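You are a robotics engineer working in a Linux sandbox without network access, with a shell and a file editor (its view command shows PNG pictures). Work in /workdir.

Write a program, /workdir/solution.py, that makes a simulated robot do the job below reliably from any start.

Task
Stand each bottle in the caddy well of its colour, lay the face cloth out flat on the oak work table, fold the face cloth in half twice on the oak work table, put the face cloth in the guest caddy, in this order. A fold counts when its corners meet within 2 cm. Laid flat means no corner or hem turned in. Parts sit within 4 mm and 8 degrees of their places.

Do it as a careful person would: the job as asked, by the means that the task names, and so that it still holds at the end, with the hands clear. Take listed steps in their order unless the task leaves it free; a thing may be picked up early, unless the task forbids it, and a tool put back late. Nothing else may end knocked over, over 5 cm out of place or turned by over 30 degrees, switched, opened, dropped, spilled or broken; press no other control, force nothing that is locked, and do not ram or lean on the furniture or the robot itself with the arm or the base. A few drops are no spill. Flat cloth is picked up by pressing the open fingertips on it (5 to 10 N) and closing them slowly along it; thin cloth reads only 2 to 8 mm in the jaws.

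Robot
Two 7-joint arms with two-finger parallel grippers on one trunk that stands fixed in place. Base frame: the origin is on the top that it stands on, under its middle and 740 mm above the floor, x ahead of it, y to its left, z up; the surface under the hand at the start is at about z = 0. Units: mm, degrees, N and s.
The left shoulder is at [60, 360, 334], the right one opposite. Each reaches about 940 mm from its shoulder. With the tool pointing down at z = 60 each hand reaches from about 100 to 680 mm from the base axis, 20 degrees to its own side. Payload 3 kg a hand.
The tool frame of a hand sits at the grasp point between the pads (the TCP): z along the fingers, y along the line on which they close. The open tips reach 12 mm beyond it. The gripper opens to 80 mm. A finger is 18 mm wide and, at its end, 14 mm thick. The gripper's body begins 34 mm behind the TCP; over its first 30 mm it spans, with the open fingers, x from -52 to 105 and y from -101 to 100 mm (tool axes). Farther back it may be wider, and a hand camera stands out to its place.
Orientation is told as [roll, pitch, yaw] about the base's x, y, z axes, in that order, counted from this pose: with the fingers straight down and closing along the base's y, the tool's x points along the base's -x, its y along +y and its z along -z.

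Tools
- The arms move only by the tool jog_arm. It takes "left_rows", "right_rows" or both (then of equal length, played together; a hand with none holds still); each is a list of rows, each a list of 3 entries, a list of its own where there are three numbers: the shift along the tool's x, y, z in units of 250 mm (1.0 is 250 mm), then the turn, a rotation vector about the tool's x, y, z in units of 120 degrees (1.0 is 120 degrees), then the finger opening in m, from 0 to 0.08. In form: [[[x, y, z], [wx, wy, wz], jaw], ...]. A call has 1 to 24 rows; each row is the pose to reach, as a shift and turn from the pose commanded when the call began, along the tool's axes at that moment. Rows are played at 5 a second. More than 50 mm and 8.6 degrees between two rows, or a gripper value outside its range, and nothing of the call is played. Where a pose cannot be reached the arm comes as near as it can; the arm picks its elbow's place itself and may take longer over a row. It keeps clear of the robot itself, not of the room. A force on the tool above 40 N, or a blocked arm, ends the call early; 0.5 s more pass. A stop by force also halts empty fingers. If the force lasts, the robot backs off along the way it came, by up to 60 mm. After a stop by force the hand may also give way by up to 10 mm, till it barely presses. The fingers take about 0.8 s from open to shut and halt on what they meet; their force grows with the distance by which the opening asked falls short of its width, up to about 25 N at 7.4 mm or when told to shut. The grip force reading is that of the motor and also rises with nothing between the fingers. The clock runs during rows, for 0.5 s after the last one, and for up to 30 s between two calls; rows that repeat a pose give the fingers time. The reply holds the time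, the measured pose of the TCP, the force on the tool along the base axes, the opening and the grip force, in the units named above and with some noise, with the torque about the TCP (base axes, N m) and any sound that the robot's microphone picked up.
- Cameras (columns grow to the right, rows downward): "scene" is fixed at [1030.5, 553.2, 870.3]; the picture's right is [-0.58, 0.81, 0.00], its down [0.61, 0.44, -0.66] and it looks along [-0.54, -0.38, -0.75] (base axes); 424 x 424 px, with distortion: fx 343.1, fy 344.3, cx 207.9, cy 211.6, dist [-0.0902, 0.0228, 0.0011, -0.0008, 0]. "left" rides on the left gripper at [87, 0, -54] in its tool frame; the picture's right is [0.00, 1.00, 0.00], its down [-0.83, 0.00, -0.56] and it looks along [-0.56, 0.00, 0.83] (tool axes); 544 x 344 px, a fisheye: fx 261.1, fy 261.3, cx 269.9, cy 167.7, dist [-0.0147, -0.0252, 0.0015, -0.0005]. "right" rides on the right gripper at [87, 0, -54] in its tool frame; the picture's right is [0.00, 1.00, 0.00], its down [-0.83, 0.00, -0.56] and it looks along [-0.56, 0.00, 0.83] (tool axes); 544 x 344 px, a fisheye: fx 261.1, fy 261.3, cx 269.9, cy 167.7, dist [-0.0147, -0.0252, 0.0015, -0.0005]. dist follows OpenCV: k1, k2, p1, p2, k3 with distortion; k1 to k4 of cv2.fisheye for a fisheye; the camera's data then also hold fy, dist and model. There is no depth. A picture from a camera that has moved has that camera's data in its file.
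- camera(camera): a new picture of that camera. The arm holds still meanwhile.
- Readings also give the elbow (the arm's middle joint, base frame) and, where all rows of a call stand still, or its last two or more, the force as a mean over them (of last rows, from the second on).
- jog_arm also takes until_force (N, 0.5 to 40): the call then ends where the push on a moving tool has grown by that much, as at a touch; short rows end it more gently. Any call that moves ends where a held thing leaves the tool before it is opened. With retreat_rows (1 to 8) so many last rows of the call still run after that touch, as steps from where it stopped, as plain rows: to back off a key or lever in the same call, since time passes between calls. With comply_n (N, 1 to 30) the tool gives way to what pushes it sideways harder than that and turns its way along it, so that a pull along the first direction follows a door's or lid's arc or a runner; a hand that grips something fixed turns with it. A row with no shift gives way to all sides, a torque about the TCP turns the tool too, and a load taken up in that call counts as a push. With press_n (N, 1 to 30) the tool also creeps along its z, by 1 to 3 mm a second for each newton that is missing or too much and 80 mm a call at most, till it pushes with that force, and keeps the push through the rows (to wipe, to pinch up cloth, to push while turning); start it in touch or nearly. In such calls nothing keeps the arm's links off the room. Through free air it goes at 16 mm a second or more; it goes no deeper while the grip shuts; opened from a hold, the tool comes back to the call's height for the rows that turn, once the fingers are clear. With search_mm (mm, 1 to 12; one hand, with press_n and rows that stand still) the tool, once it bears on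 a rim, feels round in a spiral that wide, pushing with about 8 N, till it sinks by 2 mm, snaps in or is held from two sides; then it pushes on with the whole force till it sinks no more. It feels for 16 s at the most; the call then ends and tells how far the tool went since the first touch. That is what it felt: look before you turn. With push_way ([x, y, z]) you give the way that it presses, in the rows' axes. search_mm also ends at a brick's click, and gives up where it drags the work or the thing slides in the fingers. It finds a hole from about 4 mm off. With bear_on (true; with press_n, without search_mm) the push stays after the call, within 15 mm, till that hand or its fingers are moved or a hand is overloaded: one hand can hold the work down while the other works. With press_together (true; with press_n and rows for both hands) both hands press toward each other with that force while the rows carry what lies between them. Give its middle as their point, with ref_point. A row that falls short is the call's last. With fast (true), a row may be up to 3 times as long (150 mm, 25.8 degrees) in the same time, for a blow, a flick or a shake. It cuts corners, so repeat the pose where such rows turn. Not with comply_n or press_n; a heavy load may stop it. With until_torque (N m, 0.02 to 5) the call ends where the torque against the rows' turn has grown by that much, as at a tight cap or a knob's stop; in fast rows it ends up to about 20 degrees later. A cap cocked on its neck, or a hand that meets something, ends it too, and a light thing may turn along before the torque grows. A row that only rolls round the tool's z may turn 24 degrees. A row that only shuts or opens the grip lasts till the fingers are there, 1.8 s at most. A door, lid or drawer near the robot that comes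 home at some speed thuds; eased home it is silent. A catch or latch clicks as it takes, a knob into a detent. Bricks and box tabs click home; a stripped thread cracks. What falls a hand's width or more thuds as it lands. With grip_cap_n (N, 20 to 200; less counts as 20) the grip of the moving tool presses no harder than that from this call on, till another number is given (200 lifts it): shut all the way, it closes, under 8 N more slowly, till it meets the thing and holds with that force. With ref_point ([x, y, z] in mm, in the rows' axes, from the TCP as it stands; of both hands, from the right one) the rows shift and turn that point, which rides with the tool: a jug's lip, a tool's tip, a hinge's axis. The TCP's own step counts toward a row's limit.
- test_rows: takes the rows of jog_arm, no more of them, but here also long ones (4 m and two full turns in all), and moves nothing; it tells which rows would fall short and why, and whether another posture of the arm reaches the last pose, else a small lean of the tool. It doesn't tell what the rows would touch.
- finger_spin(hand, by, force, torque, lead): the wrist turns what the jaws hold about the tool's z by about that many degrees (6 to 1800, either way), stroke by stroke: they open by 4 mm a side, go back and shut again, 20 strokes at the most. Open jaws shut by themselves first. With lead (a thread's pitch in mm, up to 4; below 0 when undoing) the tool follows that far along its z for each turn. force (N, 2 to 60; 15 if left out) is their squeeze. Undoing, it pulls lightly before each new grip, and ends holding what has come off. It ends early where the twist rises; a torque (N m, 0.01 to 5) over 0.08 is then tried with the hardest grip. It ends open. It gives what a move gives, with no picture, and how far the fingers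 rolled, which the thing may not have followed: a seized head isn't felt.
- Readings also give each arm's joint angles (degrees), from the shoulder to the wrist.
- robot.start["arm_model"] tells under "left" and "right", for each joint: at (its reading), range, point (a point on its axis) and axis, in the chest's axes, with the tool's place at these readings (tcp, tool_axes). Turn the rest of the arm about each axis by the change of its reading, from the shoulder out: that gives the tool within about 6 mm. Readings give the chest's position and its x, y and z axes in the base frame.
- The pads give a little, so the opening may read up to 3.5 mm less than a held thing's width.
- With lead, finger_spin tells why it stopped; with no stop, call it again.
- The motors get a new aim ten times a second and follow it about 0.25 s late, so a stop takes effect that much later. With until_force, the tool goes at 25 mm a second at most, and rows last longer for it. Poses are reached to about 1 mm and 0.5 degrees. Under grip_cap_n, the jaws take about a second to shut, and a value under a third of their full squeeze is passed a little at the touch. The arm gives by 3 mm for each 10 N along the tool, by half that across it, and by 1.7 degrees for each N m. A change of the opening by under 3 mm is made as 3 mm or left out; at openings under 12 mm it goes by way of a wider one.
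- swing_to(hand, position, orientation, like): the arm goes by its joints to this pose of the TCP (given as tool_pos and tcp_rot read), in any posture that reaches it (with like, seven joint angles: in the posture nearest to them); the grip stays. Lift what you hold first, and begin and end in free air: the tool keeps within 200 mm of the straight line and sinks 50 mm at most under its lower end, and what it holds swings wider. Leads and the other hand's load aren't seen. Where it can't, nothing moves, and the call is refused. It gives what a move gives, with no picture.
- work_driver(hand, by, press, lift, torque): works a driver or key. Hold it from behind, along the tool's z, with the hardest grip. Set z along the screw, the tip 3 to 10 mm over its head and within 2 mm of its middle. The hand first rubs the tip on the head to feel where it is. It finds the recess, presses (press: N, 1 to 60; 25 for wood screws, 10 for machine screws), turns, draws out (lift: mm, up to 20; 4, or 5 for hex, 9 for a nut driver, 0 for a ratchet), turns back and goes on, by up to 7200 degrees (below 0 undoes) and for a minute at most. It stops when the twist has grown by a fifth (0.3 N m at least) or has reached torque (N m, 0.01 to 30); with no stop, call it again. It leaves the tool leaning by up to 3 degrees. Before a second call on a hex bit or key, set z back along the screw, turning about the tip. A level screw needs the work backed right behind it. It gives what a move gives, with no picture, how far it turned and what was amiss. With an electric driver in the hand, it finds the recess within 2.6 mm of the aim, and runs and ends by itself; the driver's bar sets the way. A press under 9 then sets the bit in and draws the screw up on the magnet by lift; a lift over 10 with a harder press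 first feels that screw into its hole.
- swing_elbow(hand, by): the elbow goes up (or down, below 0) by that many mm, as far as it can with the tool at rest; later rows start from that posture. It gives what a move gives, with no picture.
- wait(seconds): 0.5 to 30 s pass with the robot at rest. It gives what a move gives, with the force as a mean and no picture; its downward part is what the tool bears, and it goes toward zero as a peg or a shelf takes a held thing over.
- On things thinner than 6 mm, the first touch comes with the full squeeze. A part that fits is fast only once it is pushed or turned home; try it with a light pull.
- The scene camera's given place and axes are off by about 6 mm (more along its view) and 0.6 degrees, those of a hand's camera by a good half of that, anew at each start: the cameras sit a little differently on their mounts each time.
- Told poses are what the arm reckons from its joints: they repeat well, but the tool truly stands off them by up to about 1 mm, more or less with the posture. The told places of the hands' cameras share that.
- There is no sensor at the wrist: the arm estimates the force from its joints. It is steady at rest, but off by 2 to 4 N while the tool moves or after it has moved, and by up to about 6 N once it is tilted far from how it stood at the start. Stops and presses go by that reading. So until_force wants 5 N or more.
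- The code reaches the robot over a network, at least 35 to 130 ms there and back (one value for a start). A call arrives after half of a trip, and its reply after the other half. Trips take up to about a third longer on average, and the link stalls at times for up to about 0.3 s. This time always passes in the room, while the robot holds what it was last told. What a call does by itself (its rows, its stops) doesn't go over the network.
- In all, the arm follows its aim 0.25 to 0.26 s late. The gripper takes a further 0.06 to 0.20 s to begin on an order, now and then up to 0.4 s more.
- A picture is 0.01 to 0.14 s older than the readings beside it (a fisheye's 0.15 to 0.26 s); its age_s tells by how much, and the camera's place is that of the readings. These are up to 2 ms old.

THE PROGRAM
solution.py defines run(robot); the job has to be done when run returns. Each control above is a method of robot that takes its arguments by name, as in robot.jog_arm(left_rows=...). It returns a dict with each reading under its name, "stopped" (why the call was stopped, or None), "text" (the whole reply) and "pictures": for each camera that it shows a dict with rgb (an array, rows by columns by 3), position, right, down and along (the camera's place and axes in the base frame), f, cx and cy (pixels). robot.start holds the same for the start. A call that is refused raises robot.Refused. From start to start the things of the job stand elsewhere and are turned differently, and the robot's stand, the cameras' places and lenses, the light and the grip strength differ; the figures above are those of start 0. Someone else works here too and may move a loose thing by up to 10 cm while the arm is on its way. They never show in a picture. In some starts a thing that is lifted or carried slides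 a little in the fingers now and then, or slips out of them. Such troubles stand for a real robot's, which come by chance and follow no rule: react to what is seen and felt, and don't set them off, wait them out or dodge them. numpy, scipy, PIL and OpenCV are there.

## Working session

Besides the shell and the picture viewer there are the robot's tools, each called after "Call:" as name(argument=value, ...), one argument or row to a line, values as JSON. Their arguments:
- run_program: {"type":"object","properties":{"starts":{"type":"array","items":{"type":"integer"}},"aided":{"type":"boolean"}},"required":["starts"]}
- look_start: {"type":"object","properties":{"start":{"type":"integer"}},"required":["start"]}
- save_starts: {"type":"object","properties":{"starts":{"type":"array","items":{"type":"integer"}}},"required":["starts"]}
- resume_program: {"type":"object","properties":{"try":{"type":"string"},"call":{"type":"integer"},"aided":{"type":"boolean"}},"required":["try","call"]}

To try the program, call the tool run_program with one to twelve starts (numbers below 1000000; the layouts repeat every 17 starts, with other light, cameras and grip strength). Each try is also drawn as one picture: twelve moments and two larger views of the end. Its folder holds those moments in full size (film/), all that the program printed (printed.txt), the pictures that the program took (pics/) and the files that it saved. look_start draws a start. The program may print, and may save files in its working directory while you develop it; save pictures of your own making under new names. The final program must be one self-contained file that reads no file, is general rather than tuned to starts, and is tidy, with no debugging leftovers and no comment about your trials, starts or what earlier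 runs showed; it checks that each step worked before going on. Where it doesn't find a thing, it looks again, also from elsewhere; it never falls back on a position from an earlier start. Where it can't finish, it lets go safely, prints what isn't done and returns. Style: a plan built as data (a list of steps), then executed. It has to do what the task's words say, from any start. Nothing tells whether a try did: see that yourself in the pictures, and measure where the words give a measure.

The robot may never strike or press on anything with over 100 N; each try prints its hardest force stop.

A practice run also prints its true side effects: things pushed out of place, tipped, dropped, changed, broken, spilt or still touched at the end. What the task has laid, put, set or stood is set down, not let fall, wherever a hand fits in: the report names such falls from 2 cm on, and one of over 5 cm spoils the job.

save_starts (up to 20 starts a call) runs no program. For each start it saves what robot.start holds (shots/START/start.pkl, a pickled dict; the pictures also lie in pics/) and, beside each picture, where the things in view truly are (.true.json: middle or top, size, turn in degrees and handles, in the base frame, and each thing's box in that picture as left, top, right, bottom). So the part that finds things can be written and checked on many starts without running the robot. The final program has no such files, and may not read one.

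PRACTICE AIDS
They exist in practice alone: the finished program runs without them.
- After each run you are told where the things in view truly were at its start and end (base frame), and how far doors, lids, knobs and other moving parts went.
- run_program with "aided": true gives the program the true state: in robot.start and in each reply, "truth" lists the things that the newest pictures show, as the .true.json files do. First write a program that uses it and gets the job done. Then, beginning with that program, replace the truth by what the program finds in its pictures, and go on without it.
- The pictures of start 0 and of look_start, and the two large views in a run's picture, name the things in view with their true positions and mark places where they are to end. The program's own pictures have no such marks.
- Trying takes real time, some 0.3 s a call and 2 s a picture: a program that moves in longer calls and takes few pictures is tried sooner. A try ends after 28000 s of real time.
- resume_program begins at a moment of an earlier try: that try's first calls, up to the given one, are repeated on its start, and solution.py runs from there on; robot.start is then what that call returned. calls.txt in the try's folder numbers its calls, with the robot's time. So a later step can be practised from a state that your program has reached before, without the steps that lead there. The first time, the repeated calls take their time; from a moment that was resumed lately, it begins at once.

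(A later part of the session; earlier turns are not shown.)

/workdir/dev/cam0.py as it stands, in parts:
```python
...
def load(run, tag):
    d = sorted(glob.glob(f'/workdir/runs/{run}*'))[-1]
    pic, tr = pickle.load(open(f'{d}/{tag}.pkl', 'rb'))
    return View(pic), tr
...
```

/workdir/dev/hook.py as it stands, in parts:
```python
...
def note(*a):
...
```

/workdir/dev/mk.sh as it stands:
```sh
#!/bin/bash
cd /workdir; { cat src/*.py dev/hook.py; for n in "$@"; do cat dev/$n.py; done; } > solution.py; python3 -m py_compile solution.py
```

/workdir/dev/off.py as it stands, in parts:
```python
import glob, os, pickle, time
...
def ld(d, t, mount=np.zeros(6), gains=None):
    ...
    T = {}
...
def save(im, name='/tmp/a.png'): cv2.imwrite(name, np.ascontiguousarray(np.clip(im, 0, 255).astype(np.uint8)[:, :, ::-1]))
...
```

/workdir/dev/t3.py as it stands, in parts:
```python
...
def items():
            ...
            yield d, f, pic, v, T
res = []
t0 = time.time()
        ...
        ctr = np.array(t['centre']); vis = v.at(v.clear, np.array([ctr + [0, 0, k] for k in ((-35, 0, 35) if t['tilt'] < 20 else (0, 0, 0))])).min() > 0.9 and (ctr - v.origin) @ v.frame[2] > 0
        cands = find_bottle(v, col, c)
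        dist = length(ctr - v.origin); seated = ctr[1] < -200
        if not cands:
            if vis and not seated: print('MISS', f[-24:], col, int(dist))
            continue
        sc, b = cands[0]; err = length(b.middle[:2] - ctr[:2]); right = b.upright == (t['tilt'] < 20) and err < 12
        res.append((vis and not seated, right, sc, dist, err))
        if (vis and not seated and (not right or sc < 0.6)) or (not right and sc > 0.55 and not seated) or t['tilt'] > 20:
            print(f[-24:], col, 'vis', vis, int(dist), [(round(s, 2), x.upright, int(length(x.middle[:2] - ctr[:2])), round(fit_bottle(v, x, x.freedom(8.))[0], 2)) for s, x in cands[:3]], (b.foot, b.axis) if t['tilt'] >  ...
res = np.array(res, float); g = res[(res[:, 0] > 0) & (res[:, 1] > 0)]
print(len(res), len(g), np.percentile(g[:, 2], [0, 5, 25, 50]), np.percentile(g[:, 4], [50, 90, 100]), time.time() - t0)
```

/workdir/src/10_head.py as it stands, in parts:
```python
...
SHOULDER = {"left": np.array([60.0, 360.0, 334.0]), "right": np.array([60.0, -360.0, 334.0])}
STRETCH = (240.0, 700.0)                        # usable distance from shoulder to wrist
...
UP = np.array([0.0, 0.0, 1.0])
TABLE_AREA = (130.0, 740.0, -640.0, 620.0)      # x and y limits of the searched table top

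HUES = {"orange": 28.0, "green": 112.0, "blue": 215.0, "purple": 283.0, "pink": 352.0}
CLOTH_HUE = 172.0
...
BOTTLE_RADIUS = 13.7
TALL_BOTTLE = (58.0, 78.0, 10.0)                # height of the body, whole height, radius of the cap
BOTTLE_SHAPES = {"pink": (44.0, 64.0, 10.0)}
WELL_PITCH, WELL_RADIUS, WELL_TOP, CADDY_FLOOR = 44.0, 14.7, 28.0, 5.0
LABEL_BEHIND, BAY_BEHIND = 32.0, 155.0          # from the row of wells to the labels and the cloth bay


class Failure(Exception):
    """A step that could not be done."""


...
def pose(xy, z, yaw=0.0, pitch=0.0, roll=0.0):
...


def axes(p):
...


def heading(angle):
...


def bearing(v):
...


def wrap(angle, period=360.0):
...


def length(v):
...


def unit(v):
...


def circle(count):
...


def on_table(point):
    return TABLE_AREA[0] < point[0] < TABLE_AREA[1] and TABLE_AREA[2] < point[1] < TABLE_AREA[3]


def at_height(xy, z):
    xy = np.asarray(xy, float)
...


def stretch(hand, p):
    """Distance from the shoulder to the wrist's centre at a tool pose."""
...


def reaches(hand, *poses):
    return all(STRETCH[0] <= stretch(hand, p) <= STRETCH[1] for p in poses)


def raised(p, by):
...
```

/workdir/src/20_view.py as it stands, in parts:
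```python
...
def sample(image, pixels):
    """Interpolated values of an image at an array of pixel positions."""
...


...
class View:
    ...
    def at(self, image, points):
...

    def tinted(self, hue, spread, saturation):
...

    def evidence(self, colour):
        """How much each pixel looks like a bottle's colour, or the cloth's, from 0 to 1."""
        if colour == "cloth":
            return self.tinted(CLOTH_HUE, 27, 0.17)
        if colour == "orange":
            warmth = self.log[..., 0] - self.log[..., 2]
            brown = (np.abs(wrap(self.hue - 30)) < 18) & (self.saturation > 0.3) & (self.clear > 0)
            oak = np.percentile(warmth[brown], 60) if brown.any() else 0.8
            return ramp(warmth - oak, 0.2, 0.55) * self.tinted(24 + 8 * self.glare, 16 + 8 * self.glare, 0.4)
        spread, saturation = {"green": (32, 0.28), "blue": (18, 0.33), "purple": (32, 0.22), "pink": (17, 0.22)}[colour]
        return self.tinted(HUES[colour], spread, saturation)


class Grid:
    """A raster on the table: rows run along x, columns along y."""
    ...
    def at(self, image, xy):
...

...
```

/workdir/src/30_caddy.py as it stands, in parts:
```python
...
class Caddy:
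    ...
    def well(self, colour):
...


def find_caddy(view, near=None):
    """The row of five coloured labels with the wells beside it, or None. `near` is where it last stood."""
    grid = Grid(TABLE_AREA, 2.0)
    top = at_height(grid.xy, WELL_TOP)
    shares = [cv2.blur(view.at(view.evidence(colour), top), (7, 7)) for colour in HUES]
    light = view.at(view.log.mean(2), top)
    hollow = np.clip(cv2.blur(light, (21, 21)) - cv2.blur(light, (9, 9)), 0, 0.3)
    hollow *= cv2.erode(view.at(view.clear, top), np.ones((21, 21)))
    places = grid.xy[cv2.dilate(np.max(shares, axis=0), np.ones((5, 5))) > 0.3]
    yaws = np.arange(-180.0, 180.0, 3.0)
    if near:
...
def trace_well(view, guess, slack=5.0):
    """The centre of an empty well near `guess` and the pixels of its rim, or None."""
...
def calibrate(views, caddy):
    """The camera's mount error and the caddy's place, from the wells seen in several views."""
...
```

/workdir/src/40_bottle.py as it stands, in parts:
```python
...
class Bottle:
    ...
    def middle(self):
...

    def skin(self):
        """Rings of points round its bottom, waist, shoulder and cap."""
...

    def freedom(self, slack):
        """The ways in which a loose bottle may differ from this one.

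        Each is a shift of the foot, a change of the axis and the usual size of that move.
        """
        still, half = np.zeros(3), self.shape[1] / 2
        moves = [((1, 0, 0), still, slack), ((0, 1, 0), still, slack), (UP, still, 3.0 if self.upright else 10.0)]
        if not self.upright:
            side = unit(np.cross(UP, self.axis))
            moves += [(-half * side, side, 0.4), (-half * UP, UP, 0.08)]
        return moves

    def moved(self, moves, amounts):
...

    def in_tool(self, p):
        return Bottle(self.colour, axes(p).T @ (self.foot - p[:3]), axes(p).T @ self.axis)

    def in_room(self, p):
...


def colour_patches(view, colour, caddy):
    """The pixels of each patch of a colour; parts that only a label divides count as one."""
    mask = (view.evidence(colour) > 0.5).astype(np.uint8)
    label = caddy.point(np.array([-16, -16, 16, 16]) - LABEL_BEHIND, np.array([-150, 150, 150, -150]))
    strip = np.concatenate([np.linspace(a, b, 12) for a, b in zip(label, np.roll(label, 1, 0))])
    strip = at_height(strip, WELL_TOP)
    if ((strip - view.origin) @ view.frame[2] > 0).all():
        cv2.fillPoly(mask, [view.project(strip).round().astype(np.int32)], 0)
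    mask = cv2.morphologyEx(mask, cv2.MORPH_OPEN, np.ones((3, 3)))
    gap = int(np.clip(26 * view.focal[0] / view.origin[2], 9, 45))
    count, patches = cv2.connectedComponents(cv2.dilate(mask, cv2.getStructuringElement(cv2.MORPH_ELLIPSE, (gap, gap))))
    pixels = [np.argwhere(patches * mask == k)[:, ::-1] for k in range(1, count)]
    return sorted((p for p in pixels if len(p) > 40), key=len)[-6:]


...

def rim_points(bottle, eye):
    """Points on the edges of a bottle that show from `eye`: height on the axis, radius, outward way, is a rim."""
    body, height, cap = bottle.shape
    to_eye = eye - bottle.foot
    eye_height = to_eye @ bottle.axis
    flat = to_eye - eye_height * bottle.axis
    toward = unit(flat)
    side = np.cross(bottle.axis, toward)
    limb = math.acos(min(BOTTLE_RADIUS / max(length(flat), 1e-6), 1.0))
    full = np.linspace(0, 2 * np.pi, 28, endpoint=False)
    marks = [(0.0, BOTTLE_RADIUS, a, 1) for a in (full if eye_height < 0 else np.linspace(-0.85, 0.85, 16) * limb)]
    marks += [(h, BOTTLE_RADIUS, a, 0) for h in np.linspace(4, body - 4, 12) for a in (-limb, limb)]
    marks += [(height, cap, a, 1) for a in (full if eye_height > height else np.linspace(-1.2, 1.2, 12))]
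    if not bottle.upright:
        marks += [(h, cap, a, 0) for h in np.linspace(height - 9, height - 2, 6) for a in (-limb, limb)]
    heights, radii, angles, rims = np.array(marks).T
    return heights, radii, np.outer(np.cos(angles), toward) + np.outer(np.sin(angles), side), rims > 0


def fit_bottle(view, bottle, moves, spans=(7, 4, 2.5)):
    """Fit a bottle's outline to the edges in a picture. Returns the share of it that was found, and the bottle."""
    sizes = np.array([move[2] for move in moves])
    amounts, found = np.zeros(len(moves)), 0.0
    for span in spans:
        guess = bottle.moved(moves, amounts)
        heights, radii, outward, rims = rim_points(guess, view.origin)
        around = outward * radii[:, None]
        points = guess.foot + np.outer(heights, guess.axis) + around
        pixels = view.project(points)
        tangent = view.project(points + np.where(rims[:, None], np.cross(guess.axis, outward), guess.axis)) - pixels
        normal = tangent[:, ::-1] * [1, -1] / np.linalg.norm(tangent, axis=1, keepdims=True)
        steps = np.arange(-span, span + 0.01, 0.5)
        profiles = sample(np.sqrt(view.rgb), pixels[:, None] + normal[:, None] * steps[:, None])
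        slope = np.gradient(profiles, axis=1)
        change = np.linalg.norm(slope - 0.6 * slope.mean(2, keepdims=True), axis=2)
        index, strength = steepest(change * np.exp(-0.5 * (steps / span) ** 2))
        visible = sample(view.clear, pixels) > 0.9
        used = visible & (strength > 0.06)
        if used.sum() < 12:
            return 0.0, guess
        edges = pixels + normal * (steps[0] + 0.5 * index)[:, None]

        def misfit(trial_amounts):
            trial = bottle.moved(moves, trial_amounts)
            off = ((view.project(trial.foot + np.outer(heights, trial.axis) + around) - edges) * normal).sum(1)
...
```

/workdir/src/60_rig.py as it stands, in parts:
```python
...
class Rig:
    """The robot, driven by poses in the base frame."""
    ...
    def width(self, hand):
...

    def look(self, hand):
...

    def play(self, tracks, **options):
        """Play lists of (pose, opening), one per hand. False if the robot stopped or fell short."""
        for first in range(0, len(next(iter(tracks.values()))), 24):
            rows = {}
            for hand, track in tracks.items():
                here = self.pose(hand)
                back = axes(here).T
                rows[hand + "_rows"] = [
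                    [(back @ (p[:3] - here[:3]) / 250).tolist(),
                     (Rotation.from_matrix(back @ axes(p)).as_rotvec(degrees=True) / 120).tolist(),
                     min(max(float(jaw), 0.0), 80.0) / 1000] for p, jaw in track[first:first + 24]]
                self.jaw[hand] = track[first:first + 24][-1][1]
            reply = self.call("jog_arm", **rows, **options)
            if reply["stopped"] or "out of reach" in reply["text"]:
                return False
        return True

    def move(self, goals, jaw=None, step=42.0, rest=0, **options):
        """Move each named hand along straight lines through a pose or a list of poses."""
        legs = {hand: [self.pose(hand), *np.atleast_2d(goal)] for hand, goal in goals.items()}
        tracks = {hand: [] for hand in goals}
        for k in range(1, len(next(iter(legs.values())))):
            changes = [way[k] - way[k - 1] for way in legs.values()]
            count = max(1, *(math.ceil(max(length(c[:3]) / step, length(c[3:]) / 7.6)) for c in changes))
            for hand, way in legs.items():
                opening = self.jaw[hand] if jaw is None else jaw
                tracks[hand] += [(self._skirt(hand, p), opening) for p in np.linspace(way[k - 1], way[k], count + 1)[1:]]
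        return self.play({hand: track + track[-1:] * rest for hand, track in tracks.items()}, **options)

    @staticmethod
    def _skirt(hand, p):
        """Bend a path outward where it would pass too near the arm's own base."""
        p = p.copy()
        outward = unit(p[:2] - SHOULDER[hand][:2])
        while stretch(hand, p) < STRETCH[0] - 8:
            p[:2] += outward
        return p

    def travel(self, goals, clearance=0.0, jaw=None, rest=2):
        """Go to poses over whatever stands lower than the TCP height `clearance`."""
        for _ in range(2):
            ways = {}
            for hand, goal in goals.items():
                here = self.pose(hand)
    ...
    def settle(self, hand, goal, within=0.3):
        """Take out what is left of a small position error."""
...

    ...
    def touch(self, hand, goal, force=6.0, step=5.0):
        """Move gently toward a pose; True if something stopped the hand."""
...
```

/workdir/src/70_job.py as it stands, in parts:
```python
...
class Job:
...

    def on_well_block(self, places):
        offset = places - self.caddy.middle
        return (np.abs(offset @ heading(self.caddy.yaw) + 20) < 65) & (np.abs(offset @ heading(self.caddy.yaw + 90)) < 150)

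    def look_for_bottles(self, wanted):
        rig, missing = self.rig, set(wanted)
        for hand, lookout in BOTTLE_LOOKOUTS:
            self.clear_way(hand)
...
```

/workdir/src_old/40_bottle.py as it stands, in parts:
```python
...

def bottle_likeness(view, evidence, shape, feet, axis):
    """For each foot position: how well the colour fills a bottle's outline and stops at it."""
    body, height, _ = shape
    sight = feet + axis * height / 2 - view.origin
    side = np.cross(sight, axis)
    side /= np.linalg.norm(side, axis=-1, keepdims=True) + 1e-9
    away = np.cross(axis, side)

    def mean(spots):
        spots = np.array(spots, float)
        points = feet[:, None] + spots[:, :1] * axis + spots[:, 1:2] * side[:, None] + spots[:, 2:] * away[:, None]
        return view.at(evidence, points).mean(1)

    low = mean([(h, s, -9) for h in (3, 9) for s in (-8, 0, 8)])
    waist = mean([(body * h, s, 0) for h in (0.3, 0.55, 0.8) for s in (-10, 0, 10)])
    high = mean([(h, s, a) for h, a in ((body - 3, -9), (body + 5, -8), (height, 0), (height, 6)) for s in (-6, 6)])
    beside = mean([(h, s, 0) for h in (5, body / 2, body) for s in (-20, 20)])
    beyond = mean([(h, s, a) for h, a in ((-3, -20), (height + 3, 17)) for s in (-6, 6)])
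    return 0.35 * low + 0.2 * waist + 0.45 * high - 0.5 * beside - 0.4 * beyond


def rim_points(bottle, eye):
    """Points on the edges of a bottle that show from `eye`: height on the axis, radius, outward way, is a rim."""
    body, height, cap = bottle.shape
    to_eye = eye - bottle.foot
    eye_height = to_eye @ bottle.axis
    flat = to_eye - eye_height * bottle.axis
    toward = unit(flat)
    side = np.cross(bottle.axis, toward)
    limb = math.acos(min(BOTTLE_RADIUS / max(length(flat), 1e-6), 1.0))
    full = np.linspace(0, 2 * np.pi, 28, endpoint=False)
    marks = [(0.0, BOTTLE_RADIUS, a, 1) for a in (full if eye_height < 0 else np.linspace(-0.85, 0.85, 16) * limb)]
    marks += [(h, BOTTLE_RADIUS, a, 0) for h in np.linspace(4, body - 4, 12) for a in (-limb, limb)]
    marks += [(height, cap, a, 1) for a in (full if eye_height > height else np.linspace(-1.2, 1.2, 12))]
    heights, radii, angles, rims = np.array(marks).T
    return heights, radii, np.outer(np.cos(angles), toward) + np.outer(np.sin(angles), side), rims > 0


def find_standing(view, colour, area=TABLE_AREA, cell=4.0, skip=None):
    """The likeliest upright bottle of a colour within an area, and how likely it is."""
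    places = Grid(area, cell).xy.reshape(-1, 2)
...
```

```bash
cd /workdir; python3 - <<'E'
s=open('/workdir/src/40_bottle.py').read()
a=s.index('def colour_patches'); b=s.index('def rim_points')
new='''def bottle_likeness(view, evidence, shape, feet, axis):
    """For each foot position: how well the colour fills a bottle's outline and stops at it."""
    body, height, cap = shape
    sight = feet + axis * height / 2 - view.origin
    side = np.cross(sight, axis)
    side /= np.linalg.norm(side, axis=-1, keepdims=True) + 1e-9
    away = np.cross(axis, side)

    def mean(spots):
        spots = np.array(spots, float)
        points = feet[:, None] + spots[:, :1] * axis + spots[:, 1:2] * side[:, None] + spots[:, 2:] * away[:, None]
        return view.at(evidence, points).mean(1)

    low = mean([(4, -9, -9), (3, 0, -12.5), (4, 9, -9), (7, 0, -13)])
    waist = mean([(body * h, s, 0) for h in (0.3, 0.55, 0.85) for s in (-11, 11)])
    high = mean([(h, s, a) for h, a in ((body + 3, -10), (height - 8, -8), (height - 3, 0), (height - 3, 6)) for s in (-6, 6)])
    beside = mean([(h, s, 0) for h in (5, body / 2, body) for s in (-19, 19)] + [(height - 4, s * (cap + 4), 0) for s in (-1, 1)])
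    beyond = mean([(h, s, a) for h, a in ((-4, -19), (-10, -27), (height + 4, 15), (height + 10, 22)) for s in (-5, 5)])
    return 0.35 * low + 0.2 * waist + 0.45 * high - 0.5 * beside - 0.5 * beyond


def find_bottle(view, colour, caddy, area=TABLE_AREA, cell=5.0):
    """The likeliest upright and the likeliest lying bottle of a colour within an area, each with its score."""
    evidence = view.evidence(colour)
    places = Grid(area, cell).xy.reshape(-1, 2)
    shape = BOTTLE_SHAPES.get(colour, TALL_BOTTLE)
    near_colour = cv2.dilate(evidence, np.ones((25, 25)))
    standing = [(UP, 3.0 + shape[1] / 2)]
    lying = [(at_height(way, 0.0), z) for way in circle(24) for z in (16.0, 38.0)]
    found = []
    for postures, handicap in ((standing, 0.0), (lying, 0.12)):
        best = (0.0, None)
        for axis, z in postures:
            middles = at_height(places, z)
            feet = middles[view.at(near_colour, middles) > 0.5] - axis * shape[1] / 2
            if len(feet):
                score = bottle_likeness(view, evidence, shape, feet, axis) - handicap - 0.3 * caddy.on_well_block(feet[:, :2])
                if score.max() > best[0]:
                    best = (score.max(), Bottle(colour, feet[score.argmax()], axis))
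        found.append(best)
    return found


def examine_bottle(view, rough, caddy):
    """Locate a bottle closely in a picture from nearby. Returns the share of its outline that was found, and the bottle."""
    x, y = rough.middle[:2]
    fits = [(0.0, None)]
    for score, guess in find_bottle(view, rough.colour, caddy, (x - 130, x + 130, y - 130, y + 130), 3.0):
        if score > 0.3:
            for trial in [guess] if guess.upright else [guess, guess.reversed()]:
                fits.append(fit_bottle(view, trial, trial.freedom(), (7, 4, 2.5) if trial.upright else (12, 7, 4, 2.5)))
    return max(fits, key=lambda fit: fit[0])


'''
s=s[:a]+new+s[b:]
s=s.replace('def freedom(self, slack)','def freedom(self)').replace('still, slack','still, 8.0')
s=s.replace('''    def in_tool''','''    def reversed(self):
        return Bottle(self.colour, self.foot + self.axis * self.shape[1], -self.axis)

    def in_tool''')
open('/workdir/src/40_bottle.py','w').write(s)
s=open('/workdir/src/30_caddy.py').read()
s=s.replace('''

def find_caddy''','''
    def on_well_block(self, places):
        out, left = (places - self.middle) @ heading(self.yaw), (places - self.middle) @ heading(self.yaw + 90)
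        return (np.abs(out + 12) < 48) & (np.abs(left) < 135)


def find_caddy''',1)
open('/workdir/src/30_caddy.py','w').write(s)
s=open('/workdir/dev/t3.py').read()
a=s.index('        cands = find_bottle')
s=s[:a]+'''        dist = length(ctr - v.origin); seated = ctr[1] < -200
        if seated: continue
        if dist < 200 and vis or t['tilt'] > 20:
            found, b = examine_bottle(v, Bottle(col, ctr, UP), c)
            err = length(b.middle[:2] - ctr[:2]) if b else 99; right = b is not None and b.upright == (t['tilt'] < 20) and err < 3
            near.append((right, found, err))
            if not right or found < 0.8 or t['tilt'] > 20: print('NEAR', f[-22:], col, int(dist), round(found, 2), b and (b.middle - ctr, b.axis))
        if pic['pose'][2] > 200:
            cands = find_bottle(v, col, c); sc, b = max(cands, key=lambda x: x[0])
            err = length(b.middle[:2] - ctr[:2]) if b else 99; right = b is not None and b.upright == (t['tilt'] < 20) and err < 12
            res.append((vis, right, sc, dist, err))
            if (vis and (not right or sc < 0.5)) or (not right and sc > 0.4): print('FAR', f[-22:], col, vis, int(dist), [(round(s, 2), x and int(length(x.middle[:2] - ctr[:2]))) for s, x in cands])
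res = np.array(res, float); g = res[(res[:, 0] > 0) & (res[:, 1] > 0)]
print(len(res), len(g), np.percentile(g[:, 2], [0, 5, 25, 50]), np.percentile(g[:, 4], [50, 90, 100]), time.time() - t0)
near = np.array(near, float); g = near[near[:, 0] > 0]; print(len(near), len(g), np.percentile(g[:, 1], [0, 5, 25, 50]), np.percentile(g[:, 2], [50, 90, 100]))
'''
s=s.replace('res = []','res = []; near = []')
open('/workdir/dev/t3.py','w').write(s)
E
python3 dev/t3.py 2>&1 | sed 's/np.float64//g; s/np.True_/T/g; s/np.False_/F/g; s/array//g' | cut -c1-150 | tail -50
```

```text
NEAR ns/009_start0/p025.pkl green 148 0.68 (([-0.41,  1.68,  1.45]), ([0., 0., 1.]))
FAR s/009_start13/p001.pkl blue False 636 [((0.44), 13), ((0.39), 8)]
FAR s/009_start13/p006.pkl pink True 298 [((0.73), 12), ((0.38), 25)]
FAR s/009_start23/p006.pkl green True 446 [((0.72), 2), ((0.79), 29)]
NEAR s/009_start23/p015.pkl blue 319 0.0 None
NEAR s/009_start23/p019.pkl blue 382 0.0 None
NEAR s/009_start23/p023.pkl blue 531 0.0 None
NEAR s/009_start23/p023.pkl green 154 0.93 (([ 1.84, -2.55, -3.45]), ([0., 0., 1.]))
NEAR s/009_start23/p024.pkl blue 180 0.0 None
FAR ns/009_start7/p001.pkl blue True 608 [((0.3), 10), ((0.22), 540)]
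FAR ns/009_start7/p006.pkl blue True 282 [((0.24), 10), ((0.16), 28)]
FAR ns/009_start7/p006.pkl pink True 301 [((0.36), 3), ((0.2), 25)]
FAR ns/009_start7/p006.pkl purple True 303 [((0.23), 5), ((0.23), 28)]
NEAR ns/009_start7/p010.pkl orange 189 0.94 (([ 0.68,  3.02, -1.48]), ([0., 0., 1.]))
NEAR ns/009_start7/p010.pkl pink 142 0.81 (([-3.25, -0.71,  3.49]), ([0., 0., 1.]))
NEAR ns/009_start7/p011.pkl purple 194 0.64 (([1.08, 1.67, 8.39]), ([0., 0., 1.]))
NEAR ns/009_start7/p012.pkl orange 192 0.92 (([ 1.  ,  3.31, -1.65]), ([0., 0., 1.]))
NEAR ns/009_start7/p012.pkl pink 145 0.76 (([-3.61, -0.91,  4.15]), ([0., 0., 1.]))
NEAR ns/009_start8/p007.pkl blue 169 0.87 (([ 2.35,  2.2 , -1.59]), ([0., 0., 1.]))
NEAR ns/009_start8/p016.pkl green 195 0.85 (([ 1.09,  4.19, -1.11]), ([0., 0., 1.]))
NEAR s/016_start23/p001.pkl blue 431 0.97 (([ 0.58, -0.51, -1.67]), ([ 0.81, -0.59,  0.  ]))
FAR s/016_start23/p001.pkl blue True 431 [((0.64), 20), ((0.51), 3)]
FAR s/016_start23/p001.pkl green True 626 [((0.63), 3), ((0.69), 33)]
NEAR s/016_start23/p002.pkl blue 198 0.88 (([-0.77, -0.96,  2.97]), ([ 0.82, -0.56, -0.1 ]))
NEAR s/016_start23/p003.pkl blue 181 0.9 (([-0.84, -1.46,  2.73]), ([ 0.75, -0.64,  0.17]))
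NEAR s/016_start23/p004.pkl blue 236 1.0 (([ 0.41, -1.07, -2.41]), ([ 0.81, -0.58,  0.  ]))
69 38 [0.23 0.29 0.63 0.76] [ 5.19 10.44 11.4 ] 38.90381908416748
71 60 [0.64 0.84 0.88 0.93] [1.34 2.57 2.87]
```

```bash
cd /workdir; python3 - <<'E'
exec(open('dev/off.py').read())
rows=[]
for p in ('p006','p010'):
    pic,_=pickle.load(open(f'runs/009_start7/{p}.pkl','rb'))
    v,T=ld('runs/009_start7',p,pic['mount'],pic['gains'])
    rows.append(np.hstack([pic['rgb'],np.dstack([v.evidence('pink')*255+v.evidence('purple')*120,v.evidence('orange')*255+v.evidence('green')*120+v.evidence('cloth')*60,v.evidence('purple')*255+v.evidence('blue')*255])]))
save(np.vstack(rows))
E
```

```text
(no output)
```

View /tmp/a.png

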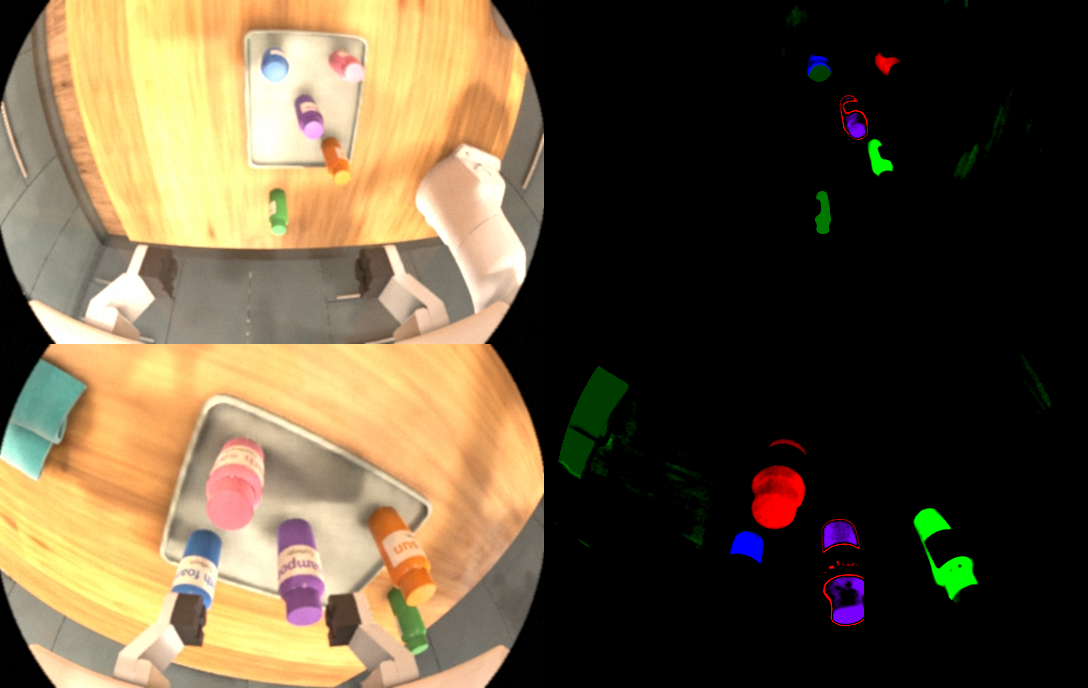

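```bash
cd /workdir; python3 - <<'E'
s=open('src/10_head.py').read()
s=s.replace('"purple": 283.0','"purple": 290.0')
s=s.replace('''    """A step that could not be done."""
''','''    """A step that cannot be done."""


class Setback(Exception):
    """An attempt that went wrong; the step looks afresh and tries again."""
''')
s=s.replace('''def reaches(hand, *poses):
    return all(STRETCH[0] <= stretch(hand, p) <= STRETCH[1] for p in poses)
''','''def azimuth(hand, p):
    return bearing(p[:2] - SHOULDER[hand][:2])


def wrist_turn(hand, p):
    """How far a pose turns the wrist from the middle of its range."""
    return wrap(p[5] - azimuth(hand, p) - 45)


def reaches(hand, *poses):
    return all(STRETCH[0] <= stretch(hand, p) <= STRETCH[1] and abs(wrist_turn(hand, p)) < 155 for p in poses)


def hand_room(p, opening, points):
    """Distance from the fingers and the gripper's body to the nearest of some points."""
    local = (points - p[:3]) @ axes(p)
    fingers = np.array([(-10, -opening / 2 - 20, -34), (10, opening / 2 + 20, 12)])
    return min(np.linalg.norm(local - np.clip(local, *box), axis=1).min(initial=99.0) for box in (fingers, GRIPPER_BODY))


def at_level(p, z):
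    return np.array([p[0], p[1], z, *p[3:]])
''')
s=s.replace('''UP = np''','''GRIPPER_BODY = np.array([(-52.0, -101.0, -150.0), (105.0, 101.0, -34.0)])      # a box in the tool's axes
UP = np''')
s=s.replace('''def on_table(point):
    return TABLE_AREA[0] < point[0] < TABLE_AREA[1] and TABLE_AREA[2] < point[1] < TABLE_AREA[3]


''','')
s=s.replace('''LABEL_BEHIND, BAY_BEHIND = 32.0, 155.0          # from the row of wells to the labels and the cloth bay
''','''LABEL_BEHIND, BAY_BEHIND = 32.0, 155.0          # from the row of wells to the labels and the cloth bay
CADDY_HALF_WIDTH = 116.0
''')
open('src/10_head.py','w').write(s)
s=open('src/20_view.py').read()
s=s.replace('"purple": (32, 0.22)','"purple": (35, 0.22)')
s=s.replace('''        if colour == "orange":''','''        if colour == "oak":
            return self.tinted(34, 20, 0.27)
        if colour == "orange":''')
s=s.replace("a bottle's colour, or the cloth's, from","a bottle's colour, the cloth or bare oak, from")
open('src/20_view.py','w').write(s)
s=open('src/40_bottle.py').read()
s=s.replace('''spans=(7, 4, 2.5)):
    """Fit a bottle's outline to the edges in a picture. Returns the share of it that was found, and the bottle."""''','''spans=(7, 4, 2.5), above=-99.0):
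    """Fit a bottle's outline, from a height upward, to the edges in a picture.

    Returns the share of the outline that was found, and the bottle.
    """''')
s=s.replace("visible = sample(view.clear, pixels) > 0.9","visible = (sample(view.clear, pixels) > 0.9) & (points[:, 2] > above)")
s=s.replace('''    def reversed(self):''','''    def tool_pitch(self):
        """For a bottle in the tool's axes: the pitch of the tool at which it is upright."""
        return math.degrees(math.atan2(self.axis[0], -self.axis[2]))

    def reversed(self):''')
s+='''

def fit_held_bottle(view, tool, held):
    """A gripped bottle in the tool's axes, by the picture; it may have slid or swung between the pads."""
    across, closing, _ = axes(tool).T
    guess = held.in_room(tool)
    swing = (-length(held.foot) * across, across, 0.03)
    moves = [(across, (0, 0, 0), 2.0), (closing, (0, 0, 0), 1.0), (UP, (0, 0, 0), 1.0), swing]
    found, bottle = fit_bottle(view, guess, moves, (10, 5, 2.5))
    if found < 0.85:
        trials = [guess.moved(moves, np.array([0, 0, -down, lean])) for down in (0, 5, 10) for lean in np.linspace(-0.3, 0.3, 7)]
        found, bottle = max((fit_bottle(view, trial, moves, (10, 5, 2.5)) for trial in trials), key=lambda fit: fit[0])
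    note("held", held.colour, found, bottle.in_tool(tool).foot - held.foot, bottle.in_tool(tool).tool_pitch())
    return bottle.in_tool(tool) if found > 0.7 else held
'''
open('src/40_bottle.py','w').write(s)
s=open('src/60_rig.py').read()
s=s.replace('''            if reply["stopped"] or''','''            if "left the tool" in (reply["stopped"] or "") and "press_n" not in options:
                raise Setback("it slipped out of the fingers")
            if reply["stopped"] or''')
s=s.replace('''        legs = {hand: [self.pose(hand), *np.atleast_2d(goal)] for hand, goal in goals.items()}
''','''        legs = {hand: [self._unwound(hand, p) for p in (self.pose(hand), *np.atleast_2d(goal))] for hand, goal in goals.items()}
''')
s=s.replace('''    @staticmethod
    def _skirt''','''    @staticmethod
    def _unwound(hand, p):
        """The same pose with its yaw counted the way that the wrist can turn."""
        return np.array([*p[:5], azimuth(hand, p) + 45 + wrist_turn(hand, p)])

    @staticmethod
    def _skirt''')
open('src/60_rig.py','w').write(s)
E
cat > src/70_job.py <<'E'


# ---------------------------------------------------------------- the job: caddy and bottles

PARK = {"left": pose((330, 600), 330), "right": pose((430, -470), 300, 60)}
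OVERVIEW = pose((450, -20), 330, 0, 17)
CADDY_LOOKOUTS = [pose((420, -350), 300, 0, 20), pose((470, -200), 340, 0, 25), pose((470, -480), 340, 0, 25)]
BOTTLE_LOOKOUTS = [("right", pose((400, 190), 270, 90, 0)), ("left", pose((420, 420), 260, 0, 15)),
                   ("right", pose((450, -350), 300, 0, 25)), ("right", pose((360, -80), 300, 0, 34)),
                   ("left", pose((560, 330), 300, 0, 20)), ("right", pose((560, -200), 300, 90, 20))]
GRIP_HEIGHT, HOVER, CARRY = 56.0, 112.0, 155.0
ERECTING_PITCH = -22.0      # a lying bottle gripped at this pitch can be stood up with the hand clear of the table


class BottleWork:
    def __init__(self, rig):
        self.rig = rig
        self.caddy = None
        self.loose = {}         # the bottles outside the caddy, as last seen
        self.stood = []
        self.overview = None
        self.laid_at = np.full(2, np.inf)

    def find_the_caddy(self):
        """Find the caddy; its wells also serve to correct the right camera's mount."""
        rig = self.rig
        for lookout in CADDY_LOOKOUTS:
            rig.travel({"right": lookout, "left": PARK["left"]}, 200, jaw=80)
            first = rig.look("right")
            caddy = find_caddy(first)
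            if not caddy:
                continue
            views = [first]
            for out, left, z, yaw, pitch in ((0, 0, 150, -60, 20), (15, 0, 135, 0, 0), (0, -10, 150, 90, 20), (0, 60, 125, 90, 0)):
                rig.travel({"right": pose(caddy.point(out, left), z, caddy.yaw + yaw, pitch)})
                views.append(rig.look("right"))
            result = calibrate(views, caddy)
            if result:
                rig.mount["right"], self.caddy = result
                note("calib", *result)
                return
        raise Failure("the caddy was not found")

    def look_from(self, hand, lookout):
        self.clear_way(hand)
        self.rig.travel({hand: lookout}, 200, jaw=80)
        return self.rig.look(hand)

    def clear_way(self, hand):
        """Take the other arm out of the way."""
        other = "left" if hand == "right" else "right"
        if length(self.rig.pose(other)[:3] - PARK[other][:3]) > 20:
            self.rig.travel({other: PARK[other]}, 180, rest=0)

    def follow_caddy(self):
        """Look whether the caddy still stands where it stood."""
        for lookout in CADDY_LOOKOUTS:
            caddy = find_caddy(self.look_from("right", lookout), self.caddy)
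            if caddy:
                note("caddy", caddy.middle - self.caddy.middle, caddy.yaw)
                if length(caddy.middle - self.caddy.middle) > 3 or abs(caddy.yaw - self.caddy.yaw) > 2:
                    self.caddy = Caddy(caddy.middle, caddy.yaw, self.caddy.colours)
                return
        raise Failure("the caddy was not found again")

    def look_for_bottles(self):
        """Look round until each bottle that is still to be stood has been seen."""
        wanted = [colour for colour in HUES if colour not in self.stood and colour not in self.loose]
        best = {colour: (0.0, None) for colour in wanted}
        for hand, lookout in [("right", OVERVIEW)] + BOTTLE_LOOKOUTS:
            view = self.look_from(hand, lookout)
            if lookout is OVERVIEW:
                self.overview = view
            for colour in wanted:
                found = find_bottle(view, colour, self.caddy)
                note("survey", colour, [(round(s, 2), b and b.middle[:2].round()) for s, b in found])
                best[colour] = max(best[colour], *found, key=lambda candidate: candidate[0])
            if all(score > 0.45 for score, _ in best.values()):
                break
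        self.loose.update({colour: bottle for colour, (score, bottle) in best.items() if score > 0.25})
        if not self.loose:
            raise Failure("not found: the " + " and the ".join(wanted) + " bottle")

    def grips(self, bottle, obstacles):
        """Ways to grip a bottle within reach and clear of the obstacles, as (merit, hand, pose), best first."""
        if bottle.upright:
            point = at_height(bottle.foot[:2], GRIP_HEIGHT)
            turns = (0, -20, 20, -40, 40, -65, 65, -90)
            options = [(abs(turn) / 30, "right", self.caddy.yaw + 90 + turn, 0) for turn in turns]
            options += [(4 + abs(turn) / 30 + pitch / 8, hand, azimuth(hand, point) + turn, pitch)
                        for hand in HANDS for turn in turns for pitch in (0, 10, 20, 30)]
        else:
            point = bottle.foot + bottle.axis * min(bottle.shape[0] - 2, 48)
            point[2] = max(point[2], BOTTLE_RADIUS) + 2
            yaw = bearing(-bottle.axis)
            options = [(9 + pitch / 8 + 3 * (hand == "left"), hand, yaw + turn, pitch)
                       for hand in HANDS for turn in (0, 180) for pitch in (0, 20, 35)]
            if length(bottle.middle[:2] - self.laid_at) < 50:
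                options.append((3, "right", yaw, ERECTING_PITCH))
        ranked = []
        for cost, hand, yaw, pitch in options:
            grip = pose(point, point[2], yaw, pitch)
            room = hand_room(grip, 52, obstacles)
            if room > 0 and reaches(hand, grip, at_level(grip, CARRY)):
                ranked.append((min(room, 7) - cost, hand, grip))
        return sorted(ranked, key=lambda option: -option[0])

    def obstacles(self, colour):
        others = [bottle for bottle in self.loose.values() if bottle.colour != colour]
        others += [self.seated(other) for other in self.stood]
        return np.concatenate([np.zeros((0, 3))] + [bottle.skin() for bottle in others])

    def seated(self, colour):
        return Bottle(colour, at_height(self.caddy.well(colour), CADDY_FLOOR), UP)

    def easiest_bottle(self):
        merits = {}
        for colour, bottle in self.loose.items():
            for merit, _, grip in self.grips(bottle, self.obstacles(colour))[:1]:
                merits[colour] = merit - length(grip[:2] - SHOULDER["right"][:2]) / 40
        if not merits:
            self.loose.clear()
            raise Setback("no bottle is within reach")
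        return max(merits, key=merits.get)

    def pick_bottle(self, colour):
        """Look closely at a bottle and grip it. Returns the hand, and the bottle in its tool's axes."""
        rig = self.rig
        bottle, found, looked_from, choice = self.loose.pop(colour), 0.0, (None, None), 0
        for _ in range(6):
            options = self.grips(bottle, self.obstacles(colour))
            if not options:
                self.loose[colour] = bottle
                raise Setback(f"the {colour} bottle is out of reach")
            _, hand, grip = options[0]
            if found > 0.75 and hand == looked_from[0] and length(grip[:2] - looked_from[1][:2]) < 15:
                break
            _, hand, grip = options[choice % len(options)]
            self.clear_way(hand)
            rig.travel({hand: at_level(grip, HOVER)}, HOVER + 15, jaw=52)
            found, bottle = examine_bottle(rig.look(hand), bottle, self.caddy)
            note("hover", colour, hand, grip[3:], found, bottle and bottle.middle, bottle and bottle.axis)
            if not bottle:
                raise Setback(f"the {colour} bottle is not where it was seen")
            looked_from, choice = (hand, grip), choice + 3 if found <= 0.75 else 0
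        else:
            raise Setback(f"the {colour} bottle is hard to make out")
        rig.move({hand: [at_level(grip, HOVER), raised(grip, 42)]})
        if not rig.touch(hand, grip, force=9):
            rig.settle(hand, grip, 0.5)
        here = rig.pose(hand)
        if here[2] < grip[2] + 6:
            rig.grip([hand], 0)
        if not 22 < rig.width(hand) < 31:
            rig.grip([hand], 52)
            rig.move({hand: at_level(here, HOVER)})
            raise Setback(f"the {colour} bottle was missed")
        held = bottle.in_tool(here)
        held.foot[1] = 0.0
        held.axis = unit([held.axis[0], 0.0, held.axis[2]])
        if abs(grip[4] - ERECTING_PITCH) < 1:
            held = Bottle(colour, at_height(bottle.foot[:2], BOTTLE_RADIUS), at_height(heading(grip[5] + 180), 0.0)).in_tool(here)
        return hand, held

    def free_places(self):
        """Places on the table beside the caddy, those with most bare oak round them first."""
        grid = Grid((300.0, 720.0, -300.0, 400.0), 6.0)
        bare = cv2.blur(self.overview.at(self.overview.evidence("oak"), at_height(grid.xy, 0.0)), (3, 3)) > 0.5
        bare &= (grid.xy - self.caddy.middle) @ heading(self.caddy.yaw + 90) > CADDY_HALF_WIDTH
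        for bottle in self.loose.values():
            bare &= np.linalg.norm(grid.xy - bottle.middle[:2], axis=2) > 40
        specks = cv2.morphologyEx((~bare).astype(np.uint8), cv2.MORPH_OPEN, np.ones((7, 7)))
        room = cv2.distanceTransform(np.pad(1 - specks, 1), cv2.DIST_L2, 5)[1:-1, 1:-1] * grid.cell
        merit = np.minimum(room, 115) - 0.05 * np.linalg.norm(grid.xy - (560, 50), axis=2)
        return grid.xy.reshape(-1, 2)[np.argsort(-merit.ravel())]

    def set_down(self, hand, held):
        """Put a bottle on a free place for a better grip: upright if this grip allows it, else lying."""
        rig, here = self.rig, self.rig.pose(hand)
        upright = -30 < held.tool_pitch() < 75
        for place in self.free_places():
            away = azimuth(hand, place)
            if upright:
                goal = pose(place, 0.0, away + (165 if held.tool_pitch() > 45 else 0), held.tool_pitch())
            else:
                goal = pose(place, 0.0, away - 15 + here[5] - bearing(held.in_room(here).axis), here[4])
            goal[2] = -held.in_room(goal).skin()[:, 2].min()
            if reaches(hand, goal, at_level(goal, CARRY)) and reaches("right", pose(place, CARRY + 20), pose(place, 10.0)):
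                break
        note("set down", held.colour, goal)
        rig.move({hand: [at_level(here, CARRY), at_level(goal, CARRY), raised(goal, 14)]})
        rig.touch(hand, raised(goal, -10), 6, step=3)
        here = rig.pose(hand)
        rig.grip([hand], 52)
        back = here - np.concatenate([60 * axes(here)[:, 2], np.zeros(3)])
        rig.move({hand: [back, at_level(back, CARRY), pose(back, CARRY, here[5])]})
        self.loose[held.colour] = held.in_room(here)
        self.laid_at = place

    def seat_bottle(self, held):
        """Stand a bottle that the right hand holds in its well. False if it still holds it."""
        rig, colour, yaw = self.rig, held.colour, self.caddy.yaw + 90
        rig.travel({"right": pose(self.caddy.well(colour) + 40 * heading(yaw), CARRY, yaw)}, CARRY)
        view = rig.look("right")
        fitted = fit_held_bottle(view, rig.pose("right"), held)
        held.foot, held.axis = fitted.foot, fitted.axis
        traced = trace_well(view, self.caddy.well(colour), slack=8.0)
        note("well", colour, traced and traced[0] - self.caddy.well(colour))
        if traced:
            self.caddy.middle = self.caddy.middle + traced[0] - self.caddy.well(colour)
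        if abs(held.tool_pitch()) > 4:
            return False
        foot = held.in_room(pose((0, 0), 0, yaw)).foot
        over = pose(self.caddy.well(colour) - foot[:2], WELL_TOP + 5 - foot[2], yaw)
        floor = CADDY_FLOOR - foot[2]
        rig.move({"right": [at_level(over, CARRY), over]}, rest=2)
        rig.settle("right", over, 0.25)
        rig.touch("right", at_level(over, floor - 4), 7, step=3)
        note("down", rig.pose("right")[2] - floor)
        if floor + 5 < rig.pose("right")[2] < over[2]:
            rig.play({"right": [(rig.pose("right"), 0)] * 24}, press_n=8, search_mm=4)
            note("search", rig.pose("right")[:2] - over[:2], rig.pose("right")[2] - floor)
        if rig.pose("right")[2] > floor + 5:
            rig.move({"right": at_level(rig.pose("right"), CARRY)})
            return False
        rig.grip(["right"], 42)
        rig.move({"right": raised(rig.pose("right"), 70)}, rest=2)
        if not self.stands_in_well(rig.look("right"), colour):
            raise Setback(f"the {colour} bottle is not in its well")
        self.stood.append(colour)
        return True

    def stands_in_well(self, view, colour):
        bottle = self.seated(colour)
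        found, fitted = fit_bottle(view, bottle, bottle.freedom()[:2], above=WELL_TOP + 4)
        cap = np.concatenate([bottle.skin()[-16:] - h * UP for h in (5.0, 10.0, 15.0)])
        note("stands", colour, found, fitted.foot - bottle.foot, view.at(view.evidence(colour), cap).mean())
        return (found > 0.6 and length(fitted.foot - bottle.foot) < 5) or view.at(view.evidence(colour), cap).mean() > 0.4

    def stand_a_bottle(self):
        """Stand the easiest of the loose bottles in its well."""
        for _ in range(10):
            try:
                if len(self.loose) + len(self.stood) < len(HUES):
                    self.look_for_bottles()
                hand, held = self.pick_bottle(self.easiest_bottle())
                for_the_well = hand == "right" and abs(held.tool_pitch()) < 4
                if for_the_well and (self.seat_bottle(held) or self.seat_bottle(held)):
                    return
                self.set_down(hand, held)
                if for_the_well:
                    self.follow_caddy()
            except Setback as setback:
                note("SETBACK", setback)
                self.rig.let_go()
        raise Failure("a bottle could not be stood in its well")
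E
cat >> src/60_rig.py <<'E'

    def let_go(self):
        """Lower whatever a hand still holds until it is borne, open the fingers and lift the hand."""
        for hand in HANDS:
            if self.jaw[hand] == 0:
                if self.width(hand) > 2:
                    self.touch(hand, at_level(self.pose(hand), 20.0))
                self.grip([hand], 60)
                self.move({hand: at_level(self.pose(hand), max(self.pose(hand)[2], 150.0))})
E
cat > dev/m1.py <<'E'
import os
START = int(os.getcwd().split('start')[-1].split('_')[0]) if 'start' in os.getcwd() else 0
def run(robot):
    rig = Rig(robot); job = BottleWork(rig)
    job.find_the_caddy()
    for k in range(5):
        job.stand_a_bottle()
    job.look_from('right', OVERVIEW); note('OVERVIEW', 'cloth')
    job.follow_caddy()
    print('STATE', repr((rig.mount['right'].tolist(), rig.gains['right'].tolist(), rig.gains['left'].tolist(), job.caddy.middle.tolist(), float(job.caddy.yaw), job.caddy.colours)), file=_LOG, flush=True)
E
dev/mk.sh m1; cat > /tmp/t.py <<'E'
exec(open('/workdir/dev/off.py').read())
import json
for s in range(17):
    T={}
    for f in glob.glob(f'/workdir/shots/{s}/pics/*.true.json'):
        for t in json.load(open(f))['things']: T.setdefault(t['name'],{}).update(t)
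    w=BottleWork(None); w.caddy=Caddy(np.array(T['guest caddy']['top'][:2])+[155.5,0],0.,list(HUES))
    NM = dict(orange='after sun', blue='bath foam', green='hand wash', pink='bath salts', purple='shampoo')
    for c,n in NM.items():
        t=T[n+' bottle']; w.loose[c]=Bottle(c,np.array([*t['centre'][:2],t['foot_top_z'][0]]),UP)
    out=[]
    for k in range(5):
        c=w.easiest_bottle(); m,h,g=w.grips(w.loose[c],w.obstacles(c))[0]; out.append(f'{c[:2]}:{h[0]} y{g[5]:.0f} p{g[4]:.0f} m{m:.0f}'); del w.loose[c]; w.stood.append(c)
    print(s,' | '.join(out))
print(stretch('right',OVERVIEW),[stretch(h,p) for h,p in BOTTLE_LOOKOUTS])
E
python3 /tmp/t.py
```

```text
0 pi:r y90 p0 m7 | bl:r y90 p0 m7 | pu:r y90 p0 m7 | or:l y3 p10 m2 | gr:l y7 p0 m3
1 pi:r y90 p0 m7 | bl:r y90 p0 m7 | pu:r y90 p0 m7 | or:r y90 p0 m7 | gr:r y90 p0 m7
2 pi:r y90 p0 m7 | bl:r y90 p0 m7 | pu:r y90 p0 m7 | or:r y90 p0 m7 | gr:l y5 p0 m3
3 pi:r y90 p0 m7 | bl:r y90 p0 m7 | pu:r y90 p0 m7 | or:r y90 p0 m7 | gr:l y8 p0 m3
4 pi:r y90 p0 m7 | bl:r y90 p0 m7 | pu:r y90 p0 m7 | or:r y90 p0 m7 | gr:l y1 p0 m3
5 pi:r y90 p0 m7 | bl:r y90 p0 m7 | pu:r y90 p0 m7 | or:r y90 p0 m7 | gr:l y9 p0 m3
6 pi:r y90 p0 m7 | bl:r y90 p0 m7 | pu:r y90 p0 m7 | or:r y90 p0 m7 | gr:l y8 p0 m3
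7 pi:r y90 p0 m7 | bl:r y90 p0 m7 | pu:r y90 p0 m7 | or:r y90 p0 m7 | gr:l y1 p10 m2
8 pi:r y90 p0 m7 | bl:r y90 p0 m7 | pu:r y90 p0 m7 | or:r y50 p0 m6 | gr:r y90 p0 m7
9 pi:r y90 p0 m7 | bl:r y90 p0 m7 | pu:r y90 p0 m7 | or:r y90 p0 m7 | gr:r y90 p0 m7
10 pi:r y90 p0 m7 | bl:r y90 p0 m7 | pu:r y90 p0 m7 | or:r y90 p0 m7 | gr:l y1 p0 m3
11 pi:r y90 p0 m7 | bl:r y90 p0 m7 | pu:r y90 p0 m7 | or:r y90 p0 m7 | gr:l y19 p0 m3
12 pi:r y90 p0 m7 | bl:r y90 p0 m7 | pu:r y90 p0 m7 | or:r y90 p0 m7 | gr:l y2 p0 m3
13 pi:r y90 p0 m7 | bl:r y90 p0 m7 | pu:r y90 p0 m7 | or:r y70 p0 m6 | gr:r y90 p0 m7
14 pi:r y90 p0 m7 | bl:r y90 p0 m7 | pu:r y90 p0 m7 | or:r y90 p0 m7 | gr:l y14 p0 m3
15 pi:r y90 p0 m7 | bl:r y90 p0 m7 | pu:r y90 p0 m7 | or:r y90 p0 m7 | gr:r y90 p0 m7
16 pi:r y90 p0 m7 | bl:r y90 p0 m7 | pu:r y90 p0 m7 | or:r y90 p0 m7 | gr:l y2 p0 m3
524.3628745679586 [576.6196765210987, 364.4469523437349, 441.2096125564644, 457.9841061301828, 524.7057480102887, 494.2415550600586]
```

```bash
cd /workdir; python3 - <<'E'
s=open('src/70_job.py').read()
s=s.replace('''            options = self.grips(bottle, self.obstacles(colour))
            if not options:''','''            options = self.grips(bottle, self.obstacles(colour))
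            options = [option for option in options if option[1] == looked_from[0]] or options
            if not options:''')
open('src/70_job.py','w').write(s)
s=open('dev/m1.py').read()
s=s.replace('def run(robot):','''_seat = BottleWork.seat_bottle; _cnt = [0]
def _seat2(self, held):
    _cnt[0] += 1
    if 100 <= START < 200 and _cnt[0] in (2, 5):
        r = self.rig; f = np.random.RandomState(START + _cnt[0]).uniform(0.25, 0.8); p = r.pose('right')
        r.travel({'right': pose(p[:2] + f * (self.caddy.well(held.colour) - p[:2]), CARRY, 90)}, CARRY, rest=0)
        r.grip(['right'], 50); raise Setback('induced')
    return _seat(self, held)
BottleWork.seat_bottle = _seat2
def run(robot):''')
open('dev/m1.py','w').write(s)
E
dev/mk.sh m1
```

```text
(no output)
```

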